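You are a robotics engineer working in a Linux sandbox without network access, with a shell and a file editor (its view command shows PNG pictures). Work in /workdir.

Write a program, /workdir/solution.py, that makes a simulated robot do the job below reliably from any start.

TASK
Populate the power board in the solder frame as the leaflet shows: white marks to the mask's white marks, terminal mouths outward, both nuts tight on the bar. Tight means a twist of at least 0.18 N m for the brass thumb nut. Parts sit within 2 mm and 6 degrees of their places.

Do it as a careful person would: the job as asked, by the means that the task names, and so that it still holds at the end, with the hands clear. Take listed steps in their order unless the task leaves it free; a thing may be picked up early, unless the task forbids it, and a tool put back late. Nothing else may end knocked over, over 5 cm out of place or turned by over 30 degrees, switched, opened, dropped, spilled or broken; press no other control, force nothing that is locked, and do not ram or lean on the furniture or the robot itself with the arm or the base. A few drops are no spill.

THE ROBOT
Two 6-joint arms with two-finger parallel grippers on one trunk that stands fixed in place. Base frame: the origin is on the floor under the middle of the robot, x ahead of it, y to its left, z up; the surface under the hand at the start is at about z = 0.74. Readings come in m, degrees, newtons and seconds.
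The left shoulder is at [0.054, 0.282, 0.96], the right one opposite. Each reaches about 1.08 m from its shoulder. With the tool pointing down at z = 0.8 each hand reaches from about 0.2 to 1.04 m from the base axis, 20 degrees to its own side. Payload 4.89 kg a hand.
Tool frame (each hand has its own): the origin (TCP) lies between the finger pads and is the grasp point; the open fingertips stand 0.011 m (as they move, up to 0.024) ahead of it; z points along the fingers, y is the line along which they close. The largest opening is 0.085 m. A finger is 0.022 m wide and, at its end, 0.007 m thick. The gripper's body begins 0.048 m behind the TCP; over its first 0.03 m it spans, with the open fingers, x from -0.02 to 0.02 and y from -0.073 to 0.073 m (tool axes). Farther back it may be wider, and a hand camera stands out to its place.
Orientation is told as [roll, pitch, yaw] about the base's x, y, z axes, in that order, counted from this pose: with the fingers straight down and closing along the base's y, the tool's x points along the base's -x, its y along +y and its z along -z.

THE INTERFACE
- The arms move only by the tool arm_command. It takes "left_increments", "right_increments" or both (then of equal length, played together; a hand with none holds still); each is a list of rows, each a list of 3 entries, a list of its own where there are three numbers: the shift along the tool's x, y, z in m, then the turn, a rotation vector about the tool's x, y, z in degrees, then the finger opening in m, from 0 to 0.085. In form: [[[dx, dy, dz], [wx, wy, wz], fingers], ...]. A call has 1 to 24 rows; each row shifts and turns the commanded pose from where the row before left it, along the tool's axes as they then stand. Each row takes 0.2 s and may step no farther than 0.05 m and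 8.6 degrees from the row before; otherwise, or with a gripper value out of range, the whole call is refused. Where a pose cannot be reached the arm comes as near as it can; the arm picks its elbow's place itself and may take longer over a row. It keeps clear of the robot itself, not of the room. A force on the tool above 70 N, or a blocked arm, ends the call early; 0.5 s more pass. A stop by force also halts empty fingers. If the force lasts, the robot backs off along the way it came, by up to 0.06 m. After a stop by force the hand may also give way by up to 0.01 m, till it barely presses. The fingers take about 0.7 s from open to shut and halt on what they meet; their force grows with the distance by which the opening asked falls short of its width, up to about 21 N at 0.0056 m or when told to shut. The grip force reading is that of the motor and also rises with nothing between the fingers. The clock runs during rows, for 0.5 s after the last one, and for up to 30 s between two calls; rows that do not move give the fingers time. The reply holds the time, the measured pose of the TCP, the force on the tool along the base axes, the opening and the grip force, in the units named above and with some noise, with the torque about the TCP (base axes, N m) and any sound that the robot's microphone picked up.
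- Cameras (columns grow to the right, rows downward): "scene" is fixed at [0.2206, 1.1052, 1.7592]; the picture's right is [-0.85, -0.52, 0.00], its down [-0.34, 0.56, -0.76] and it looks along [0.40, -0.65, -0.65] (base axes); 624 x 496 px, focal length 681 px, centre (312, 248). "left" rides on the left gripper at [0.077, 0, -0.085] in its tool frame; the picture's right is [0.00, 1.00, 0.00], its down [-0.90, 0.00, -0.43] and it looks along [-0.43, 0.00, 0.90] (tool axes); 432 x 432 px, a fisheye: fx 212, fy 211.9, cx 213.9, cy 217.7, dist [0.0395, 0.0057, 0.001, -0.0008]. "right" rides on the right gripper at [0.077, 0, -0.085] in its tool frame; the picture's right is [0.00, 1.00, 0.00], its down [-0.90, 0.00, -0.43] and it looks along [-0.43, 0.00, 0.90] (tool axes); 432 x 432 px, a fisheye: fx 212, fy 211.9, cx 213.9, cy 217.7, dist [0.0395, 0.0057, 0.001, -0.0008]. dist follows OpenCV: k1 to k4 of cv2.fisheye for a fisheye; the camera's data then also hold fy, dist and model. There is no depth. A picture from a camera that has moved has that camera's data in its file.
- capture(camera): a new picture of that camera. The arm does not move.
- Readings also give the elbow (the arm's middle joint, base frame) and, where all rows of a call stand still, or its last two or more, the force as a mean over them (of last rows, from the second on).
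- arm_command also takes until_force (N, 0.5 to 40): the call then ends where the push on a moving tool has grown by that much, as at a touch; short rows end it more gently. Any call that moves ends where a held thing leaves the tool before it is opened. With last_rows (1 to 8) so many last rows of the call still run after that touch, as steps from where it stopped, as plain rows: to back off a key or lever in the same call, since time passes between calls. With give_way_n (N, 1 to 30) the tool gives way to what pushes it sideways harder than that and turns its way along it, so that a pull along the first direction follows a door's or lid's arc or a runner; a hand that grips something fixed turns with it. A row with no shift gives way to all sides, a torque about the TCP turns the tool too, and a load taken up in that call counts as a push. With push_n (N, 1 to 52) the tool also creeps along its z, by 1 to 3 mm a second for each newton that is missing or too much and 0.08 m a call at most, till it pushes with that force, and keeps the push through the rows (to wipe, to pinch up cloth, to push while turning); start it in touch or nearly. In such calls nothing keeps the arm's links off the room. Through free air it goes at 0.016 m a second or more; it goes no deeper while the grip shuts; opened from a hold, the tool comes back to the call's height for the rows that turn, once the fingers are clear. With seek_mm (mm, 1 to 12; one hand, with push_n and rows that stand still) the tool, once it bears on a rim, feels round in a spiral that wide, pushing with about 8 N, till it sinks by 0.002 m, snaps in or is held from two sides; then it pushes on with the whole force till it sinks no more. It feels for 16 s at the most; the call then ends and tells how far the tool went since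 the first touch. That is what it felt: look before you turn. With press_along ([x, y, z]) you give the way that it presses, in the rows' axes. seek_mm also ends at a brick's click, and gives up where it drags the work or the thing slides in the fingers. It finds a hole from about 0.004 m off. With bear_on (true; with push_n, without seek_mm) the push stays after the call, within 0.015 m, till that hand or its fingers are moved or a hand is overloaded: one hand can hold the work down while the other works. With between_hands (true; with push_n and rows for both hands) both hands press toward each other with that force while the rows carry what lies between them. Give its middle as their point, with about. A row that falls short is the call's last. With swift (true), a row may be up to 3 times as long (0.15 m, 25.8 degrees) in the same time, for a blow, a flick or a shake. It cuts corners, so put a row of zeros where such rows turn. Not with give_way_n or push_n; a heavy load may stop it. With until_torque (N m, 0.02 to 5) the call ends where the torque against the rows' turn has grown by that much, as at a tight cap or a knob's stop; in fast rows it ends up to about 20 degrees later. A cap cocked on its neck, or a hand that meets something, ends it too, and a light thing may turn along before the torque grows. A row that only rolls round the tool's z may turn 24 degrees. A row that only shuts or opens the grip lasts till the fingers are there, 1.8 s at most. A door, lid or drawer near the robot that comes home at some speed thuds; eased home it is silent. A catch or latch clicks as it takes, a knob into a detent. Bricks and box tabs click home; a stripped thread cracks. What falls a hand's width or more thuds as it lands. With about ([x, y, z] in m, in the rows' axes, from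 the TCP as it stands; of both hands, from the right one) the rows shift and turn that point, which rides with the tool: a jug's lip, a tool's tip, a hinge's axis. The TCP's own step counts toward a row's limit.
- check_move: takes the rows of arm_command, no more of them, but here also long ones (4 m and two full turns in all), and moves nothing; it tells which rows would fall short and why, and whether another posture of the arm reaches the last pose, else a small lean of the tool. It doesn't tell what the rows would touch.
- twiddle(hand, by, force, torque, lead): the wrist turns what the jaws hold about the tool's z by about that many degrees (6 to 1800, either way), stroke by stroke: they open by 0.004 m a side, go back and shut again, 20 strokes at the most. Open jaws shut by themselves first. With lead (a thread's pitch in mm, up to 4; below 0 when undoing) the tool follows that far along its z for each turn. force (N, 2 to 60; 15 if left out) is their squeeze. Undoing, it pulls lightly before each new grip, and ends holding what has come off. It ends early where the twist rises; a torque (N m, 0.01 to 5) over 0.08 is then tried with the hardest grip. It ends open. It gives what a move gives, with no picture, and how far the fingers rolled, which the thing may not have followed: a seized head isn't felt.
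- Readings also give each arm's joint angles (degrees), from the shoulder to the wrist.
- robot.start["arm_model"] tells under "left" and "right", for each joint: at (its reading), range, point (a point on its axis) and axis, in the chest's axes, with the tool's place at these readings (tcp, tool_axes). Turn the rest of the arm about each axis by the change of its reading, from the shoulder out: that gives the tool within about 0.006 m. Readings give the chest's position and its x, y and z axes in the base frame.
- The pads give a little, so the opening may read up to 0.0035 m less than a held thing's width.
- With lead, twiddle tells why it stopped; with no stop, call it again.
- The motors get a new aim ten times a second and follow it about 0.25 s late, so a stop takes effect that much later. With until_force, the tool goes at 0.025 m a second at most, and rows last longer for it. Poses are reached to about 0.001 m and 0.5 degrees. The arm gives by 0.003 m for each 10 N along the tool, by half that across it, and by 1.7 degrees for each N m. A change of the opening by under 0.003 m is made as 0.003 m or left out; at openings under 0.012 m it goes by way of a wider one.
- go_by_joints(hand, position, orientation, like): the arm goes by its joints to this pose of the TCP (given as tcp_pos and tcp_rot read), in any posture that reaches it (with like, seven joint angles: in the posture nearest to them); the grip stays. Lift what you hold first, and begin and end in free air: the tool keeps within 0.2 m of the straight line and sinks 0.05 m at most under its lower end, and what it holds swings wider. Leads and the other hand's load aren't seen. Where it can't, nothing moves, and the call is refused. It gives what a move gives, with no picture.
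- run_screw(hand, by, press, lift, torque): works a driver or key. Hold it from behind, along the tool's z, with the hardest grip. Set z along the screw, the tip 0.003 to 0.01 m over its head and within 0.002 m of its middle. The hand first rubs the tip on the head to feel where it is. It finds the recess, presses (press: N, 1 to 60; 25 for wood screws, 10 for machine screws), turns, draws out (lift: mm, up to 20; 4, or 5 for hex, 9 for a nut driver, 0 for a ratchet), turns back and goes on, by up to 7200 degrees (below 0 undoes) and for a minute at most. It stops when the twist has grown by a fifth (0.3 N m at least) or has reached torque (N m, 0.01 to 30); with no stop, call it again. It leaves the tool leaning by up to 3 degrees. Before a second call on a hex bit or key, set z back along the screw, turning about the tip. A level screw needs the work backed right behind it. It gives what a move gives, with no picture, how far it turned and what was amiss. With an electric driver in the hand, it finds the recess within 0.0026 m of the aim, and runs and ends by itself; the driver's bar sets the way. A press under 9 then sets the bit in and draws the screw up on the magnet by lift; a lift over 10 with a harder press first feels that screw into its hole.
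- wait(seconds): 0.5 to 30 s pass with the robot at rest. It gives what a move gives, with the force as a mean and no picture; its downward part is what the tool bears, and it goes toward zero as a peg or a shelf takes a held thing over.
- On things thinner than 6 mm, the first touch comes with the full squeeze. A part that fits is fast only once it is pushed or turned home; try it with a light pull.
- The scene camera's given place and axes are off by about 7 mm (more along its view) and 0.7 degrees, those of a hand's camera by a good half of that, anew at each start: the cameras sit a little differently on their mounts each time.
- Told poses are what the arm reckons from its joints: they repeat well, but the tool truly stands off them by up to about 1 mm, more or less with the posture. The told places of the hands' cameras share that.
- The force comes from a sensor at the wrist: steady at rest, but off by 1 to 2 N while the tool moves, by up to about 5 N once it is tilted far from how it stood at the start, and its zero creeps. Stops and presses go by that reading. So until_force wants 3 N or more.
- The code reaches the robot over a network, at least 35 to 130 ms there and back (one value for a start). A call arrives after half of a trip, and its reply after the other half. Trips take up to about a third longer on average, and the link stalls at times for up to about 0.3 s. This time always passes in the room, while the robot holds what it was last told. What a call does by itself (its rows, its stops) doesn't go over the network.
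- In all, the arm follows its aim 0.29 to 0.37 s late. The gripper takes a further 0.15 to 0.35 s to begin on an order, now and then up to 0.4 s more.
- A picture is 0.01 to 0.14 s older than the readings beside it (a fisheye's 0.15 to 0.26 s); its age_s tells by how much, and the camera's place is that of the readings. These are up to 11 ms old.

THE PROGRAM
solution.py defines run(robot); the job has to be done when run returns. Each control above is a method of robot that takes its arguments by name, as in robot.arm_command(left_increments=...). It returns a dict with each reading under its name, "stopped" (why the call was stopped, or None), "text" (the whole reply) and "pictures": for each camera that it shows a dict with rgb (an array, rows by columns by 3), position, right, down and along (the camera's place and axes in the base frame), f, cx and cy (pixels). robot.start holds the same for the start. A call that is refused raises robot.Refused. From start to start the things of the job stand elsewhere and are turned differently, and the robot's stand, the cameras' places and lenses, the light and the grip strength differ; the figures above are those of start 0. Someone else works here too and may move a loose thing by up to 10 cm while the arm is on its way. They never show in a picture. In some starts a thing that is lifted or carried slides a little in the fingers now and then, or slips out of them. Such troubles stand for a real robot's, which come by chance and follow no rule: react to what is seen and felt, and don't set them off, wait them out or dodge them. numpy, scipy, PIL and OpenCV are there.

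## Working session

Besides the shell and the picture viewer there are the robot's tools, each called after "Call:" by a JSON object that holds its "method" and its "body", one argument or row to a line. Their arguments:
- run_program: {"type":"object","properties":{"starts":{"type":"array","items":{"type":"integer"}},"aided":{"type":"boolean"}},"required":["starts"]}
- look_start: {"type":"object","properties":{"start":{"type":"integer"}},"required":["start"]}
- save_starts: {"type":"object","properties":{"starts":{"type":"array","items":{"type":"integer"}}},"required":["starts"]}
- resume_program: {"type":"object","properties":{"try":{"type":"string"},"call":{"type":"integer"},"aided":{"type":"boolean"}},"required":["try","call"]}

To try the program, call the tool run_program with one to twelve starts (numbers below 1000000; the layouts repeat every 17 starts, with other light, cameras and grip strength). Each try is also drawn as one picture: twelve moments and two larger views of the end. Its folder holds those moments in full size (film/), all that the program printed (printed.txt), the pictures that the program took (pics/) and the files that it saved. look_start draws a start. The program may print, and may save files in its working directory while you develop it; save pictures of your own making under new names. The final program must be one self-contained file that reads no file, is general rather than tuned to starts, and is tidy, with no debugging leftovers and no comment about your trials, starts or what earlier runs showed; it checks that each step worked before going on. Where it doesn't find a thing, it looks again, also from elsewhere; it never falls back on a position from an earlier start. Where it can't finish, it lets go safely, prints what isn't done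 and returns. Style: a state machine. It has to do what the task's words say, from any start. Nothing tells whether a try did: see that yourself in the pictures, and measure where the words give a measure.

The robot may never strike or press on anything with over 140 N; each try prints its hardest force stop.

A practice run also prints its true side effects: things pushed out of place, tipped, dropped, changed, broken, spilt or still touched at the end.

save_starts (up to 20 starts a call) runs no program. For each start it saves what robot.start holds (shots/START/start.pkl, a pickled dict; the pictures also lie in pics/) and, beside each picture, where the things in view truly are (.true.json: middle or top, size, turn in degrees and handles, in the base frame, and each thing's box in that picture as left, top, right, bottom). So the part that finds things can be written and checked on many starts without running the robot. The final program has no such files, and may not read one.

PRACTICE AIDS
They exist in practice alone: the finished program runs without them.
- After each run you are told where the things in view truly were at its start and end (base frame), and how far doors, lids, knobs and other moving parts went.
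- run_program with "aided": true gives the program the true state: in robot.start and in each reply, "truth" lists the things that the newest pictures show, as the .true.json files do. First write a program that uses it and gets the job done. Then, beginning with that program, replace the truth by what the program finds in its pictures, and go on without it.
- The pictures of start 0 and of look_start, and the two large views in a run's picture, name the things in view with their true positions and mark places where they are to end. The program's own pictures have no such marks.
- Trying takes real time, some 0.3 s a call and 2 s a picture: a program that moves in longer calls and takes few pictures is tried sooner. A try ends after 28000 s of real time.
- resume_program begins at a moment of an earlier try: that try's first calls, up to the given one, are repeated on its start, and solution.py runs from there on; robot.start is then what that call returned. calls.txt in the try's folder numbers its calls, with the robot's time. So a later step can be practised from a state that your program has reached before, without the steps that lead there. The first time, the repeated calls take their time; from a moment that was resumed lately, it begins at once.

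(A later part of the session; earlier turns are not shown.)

```bash
cd /workdir; cat src/i_job.py
```

```text
# ---------------------------------------------------------------- the job, as a state machine

PITCH, THREAD, TIGHT = 1.0 * MM, 6.2 * MM, 0.21
MOST_TRIES, MOST_SURVEYS = 14, 8


class Step:
    """One thing to put in: the leaflet's step that it belongs to, its kind and its pose in the frame."""

    def __init__(self, stage, kind, at, height, yaw=0):
        self.stage, self.kind = stage, kind
        self.seat = flat(at[0] * MM, at[1] * MM, height, yaw)
        self.tries = 0

    def goals(self, frame):
        return [frame.T @ self.seat @ turn(Z, yaw) for yaw in self.kind.alike]


def leaflet_steps():
    steps = [Step(2, BOARD, (0, 0), LEDGE * MM), Step(3, MASK, (0, 0), PLATE_TOP * MM)]
    steps += [Step(stage, kind, at, BOARD_TOP * MM - kind.bottom, yaw) for stage, kind, at, yaw in WINDOWS]
    steps += [Step(8, BAR, (0, POSTS[0][1]), SHOULDER * MM)]
    return steps + [Step(9, NUT, at, BAR_TOP * MM + THREAD - NUT.bottom) for at in POSTS]


def overlap(thing, T, kind, margin):
    """Does a thing, seen from above, reach into the outline of another kind at pose T?"""
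    other = Thing(kind, T)
    return any(a.distance(point) < margin for a, b in ((thing, other), (other, thing))
               for point in [b.at, *put(b.T, b.kind.corners[::max(len(b.kind.corners) // 24, 1)])])


class Job:
    """Each state is a method that does one thing, checks it and names the next state."""

    def __init__(self, robot):
        self.world = World()
        self.arms = {side: Arm(robot, side, self.world) for side in SIDES}
        for side, arm in self.arms.items():
            arm.partner = self.arms[other_side(side)]
        self.todo = leaflet_steps()
        self.state, self.surveys, self.setbacks = "calibrate", 0, 0
        self.thing = self.arm = self.grip = self.spot = self.station = self.passing = None
        self.aside, self.passes, self.presses = False, 0, 0

    def run(self):
        while self.state != "done":
            try:
                self.state = getattr(self, self.state)()
            except (Setback, self.arms["left"].robot.Refused) as trouble:
                print(f"Setback in state {self.state}: {trouble}")
                self.setbacks += 1
                self.state = ("done" if self.setbacks > 45 else "finish" if self.setbacks > 40
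                              else "find_dropped" if isinstance(trouble, Dropped) else "recover")

    @property
    def step(self):
        return self.todo[0]

    def goals(self):
        """The poses that the thing at hand is on its way to."""
        return [self.spot] if self.spot is not None else self.step.goals(self.world.frame)

    def use(self, arm):
        arm.partner.park()
        self.arm = arm
        return arm

    def pictures(self, target, distance, count, sides=SIDES):
        """Views of a point from several sides, by the arm that is better placed for it."""
        offers = [(*choose_gazes(self.world, side, target, distance, count), self.arms[side]) for side in sides]
        tools, _, arm = max(offers, key=lambda offer: offer[1] + 0.5 * (offer[2] is self.arm))
        arm.partner.park()
        arm.opening, views = WIDEST, []
        for T in tools[::-1] if posture(arm.side, arm.T)["roll"] > 0 else tools:
            arm.travel(T, LOW)
            views.append(arm.look())
        self.arm = self.arm if self.arm and self.arm.held else arm
        return views

    def overview(self, shifted=0.0):
        views = []
        for arm, columns in zip(self.arms.values(), ((0.4, 0.62, 0.18), (-0.26, -0.48, -0.04))):
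            self.use(arm).opening = WIDEST
            for x, tilt, row in ((0.73, 0, columns), (1.0, 12, sorted(columns, key=abs))):
                for y in row:
                    arm.travel(within_reach(arm.side, gaze(np.array([x, y + shifted, TABLE]), 0, tilt, 0.27), 0.01))
                    views.append(arm.look())
        return views

    # ---- finding out where things are

    def calibrate(self):
        """Find the frame, and on it how each camera truly sits on its hand."""
        self.surveys += 1
        views = self.overview(0.03 * (self.surveys - 1))
        self.world.map_table(views)
        T, score = match_flat(FRAME, chart(views, PLATE_TOP * MM, FRAME.colour))
        for arm in list(self.arms.values())[::-1]:
            around_frame = self.pictures(T[:3, 3] + 0.15 * (arm.rest[1, 3] - T[1, 3]) * Y, 0.17, 6, [arm.side])
            spread = [0.005, 0.005, 0.0002, 0.001, 0.001, 0.03] + [0.004] * 3 + [0.01] * 3
            fits = [(*fit_outline(around_frame, FRAME.edges, lambda x, k: start @ twist(x), spread,
                                  (12, 8, 5, 3, 2, 1.5), lambda x: twist(x[6:])), start) for start in T @ FRAME.turns]
            x, share, start = max(fits, key=lambda fit: fit[1])
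            if score < 0.25 or share < 0.7:
                return "calibrate" if self.surveys < 3 else "finish"
            T, arm.mount, arm.blur = level(start @ twist(x), 0.0), twist(x[6:]), 2
            views += around_frame
            for view in views:
                view.mount(view.arm.mount)
        self.world.things = [Thing(FRAME, orient(FRAME, T, around_frame)[0], FINE)]
        self.world.map_table(views)
        self.take_stock(views)
        return "choose"

    def take_stock(self, views):
        world = self.world
        world.things = [thing for thing in world.things if thing.kind is FRAME or thing.seat is not None]
        for kind in (FOAM, BAR, MASK, BOARD):
            if not world.all(kind):
                world.find_large(kind, views)
        world.find_parts(views, world.frame.at, 2.0)
        self.station = choose_station(world)

    def survey(self):
        """Look over the whole table again, from other places."""
        self.surveys += 1
        if self.surveys > MOST_SURVEYS:
            return "finish"
        views = self.overview(0.05 * (self.surveys % 3 - 1))
        views += self.pictures(self.world.frame.at, 0.17, 3)
        self.find_frame_in(views)
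        self.take_stock(views)
        return "choose"

    def find_frame_in(self, views):
        world = self.world
        if world.fit_frame(views_of(world.frame.at, views), True):
            return True
        masked = any(mask.seat is not None for mask in world.all(MASK))
        kind = MASK if masked else FRAME
        T, score = match_flat(kind, chart(views, (MASK_TOP if masked else PLATE_TOP) * MM, kind.colour))
        was = world.frame.T
        world.move_frame(min(level(T, 0.0) @ FRAME.turns, key=lambda turned: angle_between(turned, was)))
        if score > 0.15 and world.fit_frame(views_of(world.frame.at, views), True):
            return True
        world.move_frame(was)
        return False

    def find_frame(self):
        """The frame is not where it was: look for it with a free hand."""
        busy = [arm for arm in self.arms.values() if arm.held]
        sides = [busy[0].partner.side] if busy else SIDES
        self.step.tries += 1
        if self.find_frame_in(self.pictures(self.world.frame.at, 0.2, 3, sides)) and self.step.tries < MOST_TRIES:
            return "carry" if busy else "choose"
        return "set_down" if busy else "survey"

    def choose(self):
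        """Choose the thing for the leaflet's next step."""
        self.aside, self.spot = False, None
        if not self.todo or self.step.tries >= MOST_TRIES:
            return "finish"
        self.step.tries += 1
        kind, loose = self.step.kind, [thing for thing in self.world.things if thing.seat is None]
        needed = sum(step.kind is kind for step in self.todo)
        fitting = sorted((thing for thing in loose if thing.kind is kind), key=lambda thing: -thing.merit)[:needed]
        unsure = [thing for thing in loose if thing.kind in PARTS and thing.doubt > FINE
                  and thing.kind.shades[0] == kind.shades[0]]
        if not fitting + unsure:
            return "survey"
        if self.step.tries % 4 == 0:
            fitting = fitting[::-1]
        self.thing = (fitting + sorted(unsure, key=lambda thing: thing.merit))[0]
        return "look"

    def look(self):
        """Close-ups of the thing and of what lies around it."""
        world, thing = self.world, self.thing
        if thing.kind in LARGE:
            views = self.pictures(thing.at, 0.18, 3)
            if not world.fit_loose(thing, views):
                world.find_large(thing.kind, views)
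                return "choose"
            world.renew(views, thing.at, thing.kind.radius + 0.02)
            return "plan"
        views = self.pictures(thing.at, 0.145, 4)
        world.things.remove(thing)
        world.renew(views, thing.at, 0.06)
        found = [other for other in world.loose_parts() if other.distance(thing.at) < 0.012 and other.doubt == FINE
                 and other.kind is thing.kind and world.fit_part(other, views)]
        if not found:
            return "choose"
        self.thing = min(found, key=lambda other: other.distance(thing.at))
        return "plan" if self.aside or thing.kind is self.step.kind else "choose"

    # ---- moving a thing

    def plan(self):
        """Choose a hand and a grip; first clear away what is in the way, or move the thing to a better place."""
        world, thing = self.world, self.thing
        self.spot, self.passes, self.presses = None, 0, 0
        goals = [] if self.aside else self.goals()
        others = [other for other in world.loose_parts() if other is not thing]
        blockers = [other for other in others if goals and overlap(other, goals[0], thing.kind, 0.004)
                    or thing.kind in LARGE and overlap(other, thing.T, thing.kind, -0.002)]
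        station = self.station if thing.kind in PARTS else None
        plan = None
        if not blockers:
            plan = goals and plan_carry(world, thing, goals, station)
            if not plan or plan[0] < 0.3:
                self.spot, plan = plan_shift(world, thing, goals, station) or (None, plan)
        if not plan:
            near = sorted((other for other in others if thing.distance(other.at) < 0.045),
                          key=lambda other: thing.distance(other.at))
            if self.aside or not blockers + near:
                return "choose"
            self.thing, self.aside = (blockers + near)[self.step.tries // 3 % len(blockers or near)], True
            return "look"
        self.use(self.arms[plan[1]])
        self.grip = plan[2]
        return "pick"

    def pick(self):
        """Come over the thing, make sure that it is still there, take it and lift it."""
        arm, thing, width = self.arm, self.thing, self.grip.widths[0]
        relief, goal = Relief(self.world, thing.at, thing), thing.T @ self.grip.tools
        play = next((play for play in (0.012, 0.009, 0.007) if relief.room(goal, gripper_points(width, play))[0] > MM),
                    PICK_PLAY)
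        arm.opening = float(width + play)
        arm.travel(within_reach(arm.side, goal[0] @ shift(0, 0, -0.04)))
        if not self.world.confirm(thing, arm.look()):
            return "look_again"
        goal = thing.T @ self.grip.tools[0]
        arm.follow([within_reach(arm.side, goal @ shift(0, 0, -0.028))])
        if arm.feel(goal) > 3 * MM or not arm.shut(thing, width):
            arm.fingers(width + play)
            arm.back_off(0.035)
            return "look_again"
        arm.rise()
        share, _ = arm.fit_grip([arm.look()])
        return "carry" if share > 0.55 else "inspect"

    def look_again(self):
        self.step.tries += 1
        return "look" if self.step.tries < MOST_TRIES else "finish"

    def carry(self):
        """Decide from how the thing sits in the fingers: put it down with this grip, or pass it to the other hand."""
        arm, goals = self.arm, self.goals()
        held, relief = Grips([inv(arm.grip)], [arm.width], [1.0]), Relief(self.world, goals[0][:3, 3], self.thing)
        value, which = rate_place(arm.side, goals, held, relief, planning=False)
        self.passing = None
        if self.thing.kind in PARTS and self.spot is None and self.passes < 3 and value[0] < (-0.9 if self.passes else -0.4):
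            grips = grips_of(self.thing.kind)
            pair = best_handover(arm.side, held, np.zeros(1), grips,
                                 rate_place(arm.partner.side, goals, grips, relief)[0], self.station)
            if pair and pair[0] > value[0] + 0.8:
                self.passing = (grips[[pair[2]]], pair[3])
                return "hand_over"
        if value[0] < NO_WAY / 2:
            return "set_down"
        self.goal = goals[which[0]] if self.spot is not None else inv(self.world.frame.T) @ goals[which[0]]
        return "put_in" if self.spot is None else "put_aside"

    def inspect(self):
        """Hold the thing before the other hand's camera to see how it sits in the fingers."""
        arm, other = self.arm, self.arm.partner
        views = [arm.look()]
        middle = arm.grip[:3, 3]
        for side, roll in ((1, 90), (-1, 90), (1, -90), (-1, -90)) if self.thing.kind in PARTS else ():
            lens = shift(middle) @ axes(Z * side, unit(Y * side - 0.2 * Z)) @ turn(Z, roll) @ shift(0, 0.017, -0.15)
            lens[:3, :3] = Rotation.from_matrix(lens[:3, :3]).as_matrix()
            tools = [shift(-middle), shift(-middle) @ lens @ inv(pose(LENS_AXES, LENS))]
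            T = meeting(*(tools if arm.side == "left" else tools[::-1]), self.station)
            if T is not None and grippers_clear((inv(tools[0]) @ tools[1])[None], arm.width, 0.076)[0]:
                arm.travel(T @ tools[0])
                views, other.opening = [arm.look()], WIDEST
                other.travel(T @ tools[1] @ shift(0, 0, -0.08), still=0)
                other.follow([T @ tools[1]], still=2)
                views.append(other.look())
                other.back_off(0.08)
                break
        share, _ = arm.fit_grip(views, wide=True)
        other.park()
        return "carry" if share > 0.5 else "set_down"

    def hand_over(self):
        """Pass the thing to the other hand, which takes it as it has to go in."""
        giver, taker, thing = self.arm, self.arm.partner, self.thing
        (grip, T), self.passes = self.passing, self.passes + 1
        planned, width = giver.grip, grip.widths[0]
        giver.travel(T @ inv(planned))
        views = [giver.look()]
        taker.opening = float(width + 8 * MM)
        taker.travel(T @ grip.tools[0] @ shift(0, 0, -0.1), still=0)
        taker.follow([T @ grip.tools[0] @ shift(0, 0, -0.04)], still=2)
        share, offset = giver.fit_grip(views + [taker.look()])
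        goal = shift(offset) @ thing.T @ grip.tools[0]
        clear = grippers_clear((inv(giver.T) @ thing.T @ grip.tools[0] @ shift(0, 0, -1.5 * MM))[None], giver.width, width)
        if share < 0.5 or not clear[0] and outline_gap(thing.kind, planned, giver.grip) > 1.5 * MM \
                or angle_between(planned, giver.grip) > 20:
            taker.back_off(0.07)
            taker.park()
            return "inspect" if share < 0.5 else "carry"
        taker.follow([goal @ shift(0, 0, -0.025)])
        short = taker.feel(goal, 3.5)
        thing.T = shift(offset) @ thing.T
        if short > 3 * MM or not taker.shut(thing, width):
            taker.fingers(width + 8 * MM)
            taker.back_off(0.1)
            taker.park()
            return "inspect"
        giver.let_go(8 * MM)
        self.arm = taker
        giver.back_off(0.04)
        share, _ = taker.fit_grip([taker.look(), giver.look()])
        giver.back_off(0.06)
        giver.park()
        return "carry" if share > 0.5 else "inspect"

    def put_in(self):
        """Look at the frame and the grip once more from above the place, then lower the thing and feel it home."""
        world, arm, thing = self.world, self.arm, self.thing
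        was, grip = world.frame.T @ self.goal @ inv(arm.grip), arm.grip
        arm.travel(arm.lifted(was))
        view = arm.look()
        if arm.fit_grip([view])[0] < 0.5 or outline_gap(thing.kind, grip, arm.grip) > 2.5 * MM:
            self.presses += 1
            return "inspect" if self.presses < 5 else "set_down"
        if thing.kind not in (BOARD, MASK) and not world.fit_frame([view]):
            return "find_frame"
        goal = world.frame.T @ self.goal @ inv(arm.grip)
        if apart(goal, was) > 4 * MM:
            return "carry"
        arm.follow([arm.lifted(goal, SAFE - 0.006)])
        if self.seat(goal):
            if thing.kind is NUT:
                return "tighten"
            arm.let_go()
            arm.rise()
            return "check"
        arm.rise()
        self.presses += 1
        return "set_down" if self.presses > 3 else "find_frame" if thing.kind in LARGE else "inspect"

    def seat(self, goal):
        """Lower the held thing until it bears, and feel for the way in if it bears too high."""
        arm = self.arm

        def height():
            return arm.T[2, 3] - goal[2, 3]

        down = (-arm.T[2, :3]).tolist()
        arm.feel(raised(goal, -1.5 * MM))
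        if 1.2 * MM < height() < 0.016:
            arm.send([], still=3, push_n=8, seek_mm=3, press_along=down)
        if 2 * MM < height() < 6 * MM and self.thing.kind.prints:
            axis = shift(self.thing.at)
            for yaw in (4, -8, 12, -16):
                arm.send([axis @ turn(Z, yaw * share) @ inv(axis) @ arm.aim for share in (0.25, 0.5, 0.75, 1)],
                         push_n=5, press_along=down)
                if height() < 2 * MM:
                    break
        return -3 * MM < height() < 2.2 * MM

    def check(self):
        """See that the thing sits in its place, right way round."""
        world, thing = self.world, self.thing
        views = [self.arm.look()]
        for again in (False, True):
            views = self.pictures(thing.at, 0.15, 3) if again else views
            if world.sits(thing, self.goal, views):
                thing.seat, thing.doubt = self.goal, SEATED
                world.move_frame(world.frame.T)
                self.todo.pop(0)
                return "choose"
        return "look_again"

    def put_aside(self):
        """Put the thing down on a free spot."""
        arm = self.arm
        arm.travel(arm.lifted(self.goal @ inv(arm.grip)))
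        arm.fit_grip([arm.look()])
        goal = self.goal @ inv(arm.grip)
        arm.follow([arm.lifted(goal, SAFE - 0.006)])
        arm.feel(raised(goal, -2 * MM), 3.0)
        self.thing.doubt = ROUGH
        arm.let_go(7 * MM)
        arm.back_off(0.03)
        return "choose" if self.aside else "look_again"

    def set_down(self):
        """With no way to go on with this grip, find a spot and a way to lie at which the thing can be left."""
        arm, thing, kind = self.arm, self.thing, self.thing.kind
        held, best = Grips([inv(arm.grip)], [arm.width], [1.0]), []
        lies = [rest @ half for rest in kind.rests for half in (HALF_TURNS if kind in PARTS else HALF_TURNS[:1])]
        for lie in [rest @ turn(Z, yaw) for rest in lies for yaw in range(0, 180, 15 if kind.round else 180)]:
            tool = lie @ inv(arm.grip)
            sunk = put(lie, kind.corners)[:, 2].min() - put(tool, np.vstack(gripper_pieces(arm.width)))[:, 2].min()
            best.append((-tool[2, 2] - 60 * max(sunk + MM, 0), lie))
        lie = max(best, key=lambda item: item[0])[1]
        poses, values = resting_spots(self.world, kind, shift(self.station) @ lie, [thing])
        values = values + best_reach(arm.side, poses, held, np.zeros(1))
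        spots = poses[np.argsort(-values)[:60]]
        if not len(spots) or values.max() < NO_WAY / 2:
            raise Setback("there is no free spot")
        room = [Relief(self.world, T[:3, 3], thing).room(raised(T, 0.004)[None] @ held.tools,
                                                       gripper_points(arm.width, 0.007))[0] for T in spots[::6]]
        self.goal = spots[::6][np.argmax(np.minimum(room, 0.004))]
        return "put_aside"

    # ---- the nuts

    def strokes(self, arm, nut):
        """The longest run of tool poses in which this arm can turn the nut clockwise, 10 degrees apart."""
        relief, best = Relief(self.world, nut.at, nut), []
        for tilt in (0, 10, -10, 20, -20, 30, -30):
            grip = axes(Y, -Z) @ turn(Y, tilt) @ shift(0, 0, 3.5 * MM - tip_reach(0.025))
            tools = np.array([flat(*nut.at, -yaw) @ grip for yaw in range(0, 720, 10)])
            usable = reaches(arm.side, tools) & reaches(arm.side, raised(tools, 0.02))
            usable &= relief.room(raised(tools, -THREAD), gripper_points(0.025, 0.008)) > 0
            roll, run = posture(arm.side, tools)["roll"], []
            for k in range(len(tools)):
                run = run[-30:] + [tools[k]] if usable[k] and (not run or abs(roll[k] - roll[k - 1]) < 90) else []
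                best = run if len(run) > len(best) + 2 * (tilt != 0) else best
        return best[:(len(best) - 1) // 3 * 3 + 1]

    def tighten(self):
        """Run the nut down stroke by stroke, and go on until it holds against the twist."""
        arm, nut = self.arm, self.thing
        arm.let_go(8 * MM)
        arm.rise()
        self.world.confirm(nut, arm.look())
        run, arm = max(((self.strokes(arm, nut), arm) for arm in (arm, arm.partner)), key=lambda item: len(item[0]))
        if len(run) < 4:
            return "finish"
        self.use(arm).opening = 0.034
        arm.travel(raised(run[0], 0.02))
        arm.feel(run[0])
        upright = abs(run[0][2, 2]) > 0.999
        turned, tight = 0.0, False
        while turned < 360 * 10 and not tight:
            sunk = min(turned / 360 * PITCH, THREAD)
            stroke = [raised(T, -min(sunk + k / 36 * PITCH, THREAD)) for k, T in enumerate(run)]
            arm.fingers(0.0)
            if arm.gap < 0.02:
                arm.fingers(0.034)
                arm.rise()
                return "look_again"
            tight = arm.spin(stroke, upright, until_torque=0.12)
            turned += 10 * (len(run) - 1)
            arm.fingers(0.034)
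            here = int(np.argmin([angle_between(T, arm.T) + 0.0 * k for k, T in enumerate(stroke)]))
            arm.spin([raised(T, stroke[-1][2, 3] - T[2, 3]) for T in stroke[here::-1]], upright)
        print("turned", turned, tight)
        for _ in range(4):
            arm.fingers(0.0)
            stroke = [raised(T, -THREAD) for T in run[:10]]
            tight = arm.follow([between(a, b, s) for a, b in zip(stroke, stroke[1:]) for s in (0.33, 0.67, 1)], until_torque=TIGHT)
            print("tight?", tight, arm.torque)
            arm.fingers(0.034)
            arm.follow([stroke[0]])
            if tight:
                break
        arm.fingers(0.0)
        arm.follow([between(a, b, s) for a, b in zip(stroke[:5], stroke[1:]) for s in (0.33, 0.67, 1)])
        print("slip", arm.torque)
        arm.fingers(0.034)
        arm.rise()
        nut.seat, nut.doubt = raised(self.goal, -THREAD), SEATED
        self.todo.pop(0)
        return "choose"

    # ---- when something goes wrong, and the end

    def find_dropped(self):
        """Look below the hand for what has slipped out of it."""
        world, arm, thing = self.world, self.arm, self.thing
        for each in self.arms.values():
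            each.held = None
        self.part_hands()
        arm.rise()
        world.things.remove(thing)
        below = np.r_[thing.at[:2], TABLE]
        views = self.pictures(below, 0.22, 3)
        if thing.kind in LARGE:
            world.find_large(thing.kind, views)
        else:
            world.find_parts(views, below, 0.2)
        return "choose"

    def part_hands(self):
        left, right = self.arms.values()
        if apart(left.T, right.T) < 0.2:
            for arm in (left, right):
                if not arm.held:
                    arm.fingers(min(arm.gap + 0.008, WIDEST))
                    arm.back_off(0.08)

    def recover(self):
        """After a move that ended early: get clear, and take up the step again."""
        self.step.tries += 1
        self.part_hands()
        self.arm.rise()
        if self.arm.held:
            return "carry" if self.step.tries < MOST_TRIES else "set_down"
        return "choose" if self.world.things else "calibrate"

    def finish(self):
        if self.arm and self.arm.held and self.setbacks <= 40:
            self.todo[0].tries, self.aside = MOST_TRIES, True
            return "set_down"
        for arm in self.arms.values():
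            arm.park()
        for step in self.todo:
            print(f"Not done: step {step.stage}, the {step.kind.name}.")
        return "done"


def run(robot):
    Job(robot).run()
```

```bash
cd /workdir; cat src/f_world.py
```

```text
# ---------------------------------------------------------------- what is known of the table

ROUGH, FINE, SEATED = 4 * MM, 0.8 * MM, 0.2 * MM
FARTHEST = 1.1
LARGE = {FRAME: 1, BOARD: 1, MASK: 1, BAR: 1, FOAM: 2}


class Thing:
    """One thing on the table; doubt is how far off its pose may be, seat its pose in the frame once it is put in."""

    def __init__(self, kind, T, doubt=ROUGH):
        self.kind, self.T, self.doubt = kind, T, doubt
        self.seat, self.merit, self.sureness = None, 1.0, 0.0

    @property
    def at(self):
        return self.T[:3, 3]

    def bodies(self):
        return [put(self.T, solid) for solid in self.kind.solids]

    def distance(self, point):
        """How far its outline, seen from above, is from a point (below 0 inside)."""
        rim = put(self.T, self.kind.corners)[:, :2].astype(np.float32)
        return -cv2.pointPolygonTest(rim[hull_order(rim)], tuple(np.float64(point[:2])), True)


def level(T, height):
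    return flat(T[0, 3], T[1, 3], TABLE + height, yaw_of(T))


def views_of(point, views, count=4):
    """The nearest views that show this point."""
    shown = [view for view in views if view.clear(view.project(np.array([point])))[0]
             and unit(point - view.eye) @ view.T[:3, 2] > 0.6]
    return sorted(shown, key=lambda view: np.linalg.norm(view.eye - point))[:count]


class World:
    def __init__(self):
        self.things = []
        self.table = np.ones(CHART_SHAPE, np.uint8)
        self.leaflet = shift(9, 0, 0)

    def all(self, kind):
        return [thing for thing in self.things if thing.kind is kind]

    def loose_parts(self):
        return [thing for thing in self.things if thing.kind in PARTS and thing.seat is None]

    @property
    def frame(self):
        return self.all(FRAME)[0]

    def fit_frame(self, views, rough=False):
        """Refit the frame, by its mask once that is in, and carry along what sits in it; False if it is not there."""
        guide = next((mask for mask in self.all(MASK) if mask.seat is not None), self.frame)
        seat = np.eye(4) if guide.seat is None else guide.seat
        guide.T = level(guide.T, seat[2, 3])
        if self.fit_large(guide, views, rough) < 0.5:
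            return False
        self.move_frame(guide.T @ inv(seat))
        return True

    def move_frame(self, T):
        self.frame.T = T
        for thing in self.things:
            if thing.seat is not None:
                thing.T = T @ thing.seat

    def heights(self, things):
        """A chart of the height of these things' tops."""
        image = np.zeros(CHART_SHAPE, np.float32)
        for body in sorted((body for thing in things for body in thing.bodies()), key=lambda body: body[:, 2].max()):
            paint(image, np.eye(4), body, float(body[:, 2].max() - TABLE))
        return image

    def ground(self):
        """A chart of the height of the plates that a part may lie on."""
        image = self.heights([thing for thing in self.things if thing.kind in LARGE])
        return cv2.morphologyEx(np.minimum(image, MASK_TOP * MM), cv2.MORPH_OPEN, disc(0.006))

    def leaflet_room(self, points):
        """How far points are from the leaning leaflet."""
        p = put(inv(self.leaflet), points)
        return np.maximum.reduce([abs(p[..., 0]) - LEAFLET_WIDTH * MM / 2, p[..., 2] - LEAFLET_HEIGHT * MM,
                                  p[..., 2] * LEAFLET_RUN / LEAFLET_HEIGHT - p[..., 1]])

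    def unhidden(self, views, point, skip=None):
        """The views, with all that may stand between the camera and a small thing at this point marked as blocked."""
        walls = []
        for thing in self.things:
            if thing is not skip and thing.distance(point) < 0.07:
                for body in thing.bodies():
                    planes = ConvexHull(body).equations
                    walls.append((body, planes[np.argmax(planes @ [*point, 1])]))
        return [view.without([body for body, wall in walls if wall @ [*view.eye, 1] < 0]) for view in views]

    def uncovered(self, views, large):
        """The views, with all that stands higher than a large thing's plate marked as blocked."""
        plate = TABLE if large.kind is FRAME else large.bodies()[0][:, 2].max()
        bodies = [body for thing in self.things if thing is not large and large.distance(thing.at) < 0.05
                  for body in thing.bodies() if body[:, 2].max() > plate]
        return [view.without(bodies) for view in views]

    def map_table(self, views):
        """Find the table's top and the foot of the leaflet."""
        bare = cv2.morphologyEx((chart(views, 0.0, "table") > 0).astype(np.uint8), cv2.MORPH_OPEN, disc(0.002))
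        _, labels, stats, _ = cv2.connectedComponentsWithStats(cv2.morphologyEx(bare, cv2.MORPH_CLOSE, disc(0.006)))
        top = labels == 1 + np.argmax(stats[1:, cv2.CC_STAT_AREA])
        self.table = cv2.fillConvexPoly(np.zeros_like(bare), cv2.convexHull(cv2.findNonZero(bare * top)), 1)
        white = np.where(self.table, chart(views, 0.0, "white"), -1).astype(np.float32)
        T, score = match_shape(white, [slab(LEAFLET_WIDTH, 24, 0, 1, (0, 12)) * MM],
                               [slab(LEAFLET_WIDTH + 50, 36, 0, 1, (0, 6)) * MM], np.arange(-130, -49, 2))
        if score > 0.25:
            self.leaflet = T

    def open_table(self):
        """The cells of the chart that are table top in front of the leaflet."""
        return (self.table > 0) & (self.leaflet_room(chart_points(0.0)) > 0.002)

    def fit_large(self, thing, views, rough=False):
        """Fit a large thing that lies level; returns the share of its edges that agree."""
        views = self.uncovered(views, thing)
        play, reaches_px = (0.005, (8, 5, 3, 2, 1.5)) if rough else (0.002, (4, 3, 2, 1.5))
        T, share = refine(thing.kind, thing.T, views, (play, play, 0.0005), (0.003, 0.003, 0.03), reaches_px)
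        if share >= 0.5:
            thing.T = T
        return share

    def fit_loose(self, thing, views):
        """Fit a large thing that may have come to lie on something; False if it is not there."""
        share = self.fit_large(thing, views, True)
        T, free_share = refine(thing.kind, thing.T, self.uncovered(views, thing), 0.006, 0.08, (12, 8, 5, 3, 2, 1.5))
        if free_share > max(share + 0.08, 0.5):
            thing.T, share = T, free_share
        thing.T, thing.doubt = orient(thing.kind, thing.T, views, 0.2)[0], FINE
        return share >= 0.5

    def confirm(self, thing, view):
        """Is the thing still where it was seen? Its place is set right by this one view."""
        views = self.uncovered([view], thing) if thing.kind in LARGE else self.unhidden([view], thing.at, thing)
        T, share = refine(thing.kind, thing.T, views, (MM, MM, 0.3 * MM), (0.005, 0.005, 0.02))
        if share < 0.5 or outline_gap(thing.kind, T, thing.T) > 3 * MM:
            return False
        thing.T = T
        return thing.kind in LARGE or likeness(thing.kind, T, views)[0] > 0.1

    def sits(self, thing, seat, views):
        """Do the views show the thing at this pose in the frame, and the right way round?"""
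        kind = thing.kind
        thing.T = self.frame.T @ seat
        if not self.fit_frame(views) and kind is not MASK:
            return False
        goal = thing.T = self.frame.T @ seat
        if kind in LARGE:
            T, share = refine(kind, goal, self.uncovered(views, thing), 1.5 * MM, (0.03, 0.02, 0.01), (6, 4, 3, 2, 1.5))
        else:
            sunk = put(goal, np.vstack(kind.solids))
            sunk[:, 2] = np.minimum(sunk[:, 2], TABLE + (MASK_TOP - 1) * MM)
            views = [view.without([sunk], 0) for view in self.unhidden(views, thing.at, thing)]
            T, share = refine(kind, goal, views, (0.3 * MM, 0.3 * MM, 3 * MM), 0.025, (6, 4, 3, 2, 1.5))
            T = orient(kind, T, views, 0.3)[0]
            T = refine(kind, T, views, 0.3 * MM, (0.01, 0.01, 0.06), (2, 1.5), True)[0] if kind.prints else T
        thing.T = T if share > 0.45 else goal
        turned = min(angle_between(T @ turn(Z, yaw), goal) for yaw in kind.alike)
        self.debug = (share, turned, (T - goal)[:3, 3])
        return share > 0.45 and apart(T, goal) < 1.8 * MM and turned < (5.0 if kind in PARTS else 0.9)

    def find_large(self, kind, views, height=0.0):
        """Look for the things of a large kind on the whole table."""
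        self.things = [thing for thing in self.things if thing.kind is not kind]
        evidence = chart(views, height + kind.solids[0][:, 2].max() - kind.bottom, kind.colour)
        evidence = np.where(self.open_table(), evidence, -1).astype(np.float32)
        for _ in range(LARGE[kind]):
            T, score = match_flat(kind, evidence)
            if score < 0.25:
                break
            paint(evidence, T, kind.corners, -1.0)
            near = views_of(T[:3, 3], views) or views
            rivals = [Thing(kind, raised(T, height) @ half) for half in kind.turns]
            shares = [self.fit_large(thing, near, True) for thing in rivals]
            thing = rivals[int(np.argmax(shares))]
            thing.T = orient(kind, thing.T, near)[0]
            self.things.append(thing)

    def fit_part(self, thing, views):
        """Refit a part where it was last seen; False if the pictures do not all show it there."""
        views = self.unhidden(views_of(thing.at, views, 5), thing.at, thing)
        if not views:
            return True
        T, share = refine(thing.kind, thing.T, views, thing.doubt + MM, 60 * thing.doubt, (3, 2, 1.5))
        if share < 0.55 or likeness(thing.kind, T, views).min() < 0.15:
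            return False
        thing.T = T
        return True

    def identify(self, colour, point, views, doubt):
        """The part of this colour that best explains what shows near a point, or None."""
        views = self.unhidden(views_of(point, views), point)
        if len(views) < 2:
            return None
        ground = float(cv2.dilate(self.ground(), disc(0.016))[chart_cells(point)])
        fits = [(*locate_part(kind, views, point, ground=ground), kind) for kind in PARTS if kind.shades[0] == colour]
        T, merit, kind = max(fits, key=lambda fit: fit[1])
        if merit < 1.0:
            return None
        thing = Thing(kind, T, doubt)
        thing.merit = merit
        thing.T, thing.sureness = orient(kind, T, views)
        if kind.prints:
            thing.T = refine(kind, thing.T, views, MM, 0.05, (2, 1.5), prints=True)[0]
        return thing

    def spots(self, views, colour, centre, radius):
        """The middles of the patches within the radius that have this colour and no known cause."""
        ground = self.ground() + 0.008
        points = chart_points(ground)
        area = (np.linalg.norm(points[..., :2] - centre[:2], axis=2) < radius) & (points[..., 0] < FARTHEST)
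        known = [body for thing in self.things if thing.distance(centre) < radius + 0.05
                 for body, shade in zip(thing.bodies(), thing.kind.shades)
                 if thing.kind in PARTS or set(shade.split()) & set(colour.split())]
        evidence = chart([view.without(known, 3) for view in views], ground, colour)
        smooth = cv2.GaussianBlur(((evidence > 0) & area & self.open_table()).astype(np.float32), (0, 0), 2.8)
        peaks = (smooth > 0.45) & (smooth >= cv2.dilate(smooth, disc(0.014)))
        return points[peaks][np.argsort(-smooth[peaks])]

    def find_parts(self, views, centre, radius, close=0.0):
        """Add the parts that show within the radius and are not known yet; the views are close-ups up to close."""
        for colour in dict.fromkeys(kind.colour for kind in (FILM, PURPLE, TRANSFORMER, NUT, CHOKE, BIG, TERMINAL)):
            for point in self.spots(views, colour, centre, radius):
                if all(thing.distance(point) > 0.004 for thing in self.things if thing.kind in PARTS):
                    doubt = FINE if np.linalg.norm((point - centre)[:2]) < close else ROUGH
                    thing = self.identify(colour.split()[0], point, views, doubt)
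                    self.things += [thing] if thing else []

    def renew(self, views, centre, close):
        """Bring the loose parts near a point up to date from close-ups of it."""
        for thing in self.loose_parts():
            if np.linalg.norm((thing.at - centre)[:2]) < close and not (thing.doubt == FINE and self.fit_part(thing, views)):
                self.things.remove(thing)
        self.find_parts(views, centre, close + 0.07, close + 0.01)


class Relief:
    """For each height near a place: how far each spot is from the things that stand that high."""

    STEP, HALF, FAR = 0.5 * MM, 320, 12 * MM

    def __init__(self, world, centre, skip=None):
        self.world, self.corner = world, centre[:2] - self.HALF * self.STEP
        blocks = sorted(((body[:, 2].max() + thing.doubt + MM, body, thing.doubt) for thing in world.things
                         if thing is not skip and thing.distance(centre) < 0.17 for body in thing.bodies()),
                        key=lambda item: -item[0])
        layers = [np.full((2 * self.HALF,) * 2, self.FAR, np.float16)]
        for _, body, doubt in blocks:
            cells = ((body[:, :2] - self.corner) / self.STEP)[:, ::-1]
            free = np.ones(layers[0].shape, np.uint8)
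            cv2.fillPoly(free, [np.round(cells[hull_order(cells)] * 8).astype(np.int32)], 0, shift=3)
            room = cv2.distanceTransform(free, cv2.DIST_L2, 5) * self.STEP - doubt
            layers.append(np.minimum(layers[-1], np.minimum(room, self.FAR).astype(np.float16)))
        self.layers = np.array(layers + [-layers[0]])
        self.depths = -np.array([top for top, _, _ in blocks] + [TABLE + 1.2 * MM])

    def room(self, tools, points):
        """For a stack of tool poses, the least room beside these points of the tool."""
        p = points.astype(np.float32) @ tools[:, :3, :3].transpose(0, 2, 1).astype(np.float32)
        p += tools[:, None, :3, 3]
        cells = np.clip((p[..., :2] - self.corner) / self.STEP + 0.5, 0, 2 * self.HALF - 1).astype(np.int32)
        room = self.layers[np.searchsorted(self.depths, -p[..., 2]), cells[..., 0], cells[..., 1]].min(1)
        return np.minimum(room, self.world.leaflet_room(p[:, ::3]).min(1) - 0.008)
```

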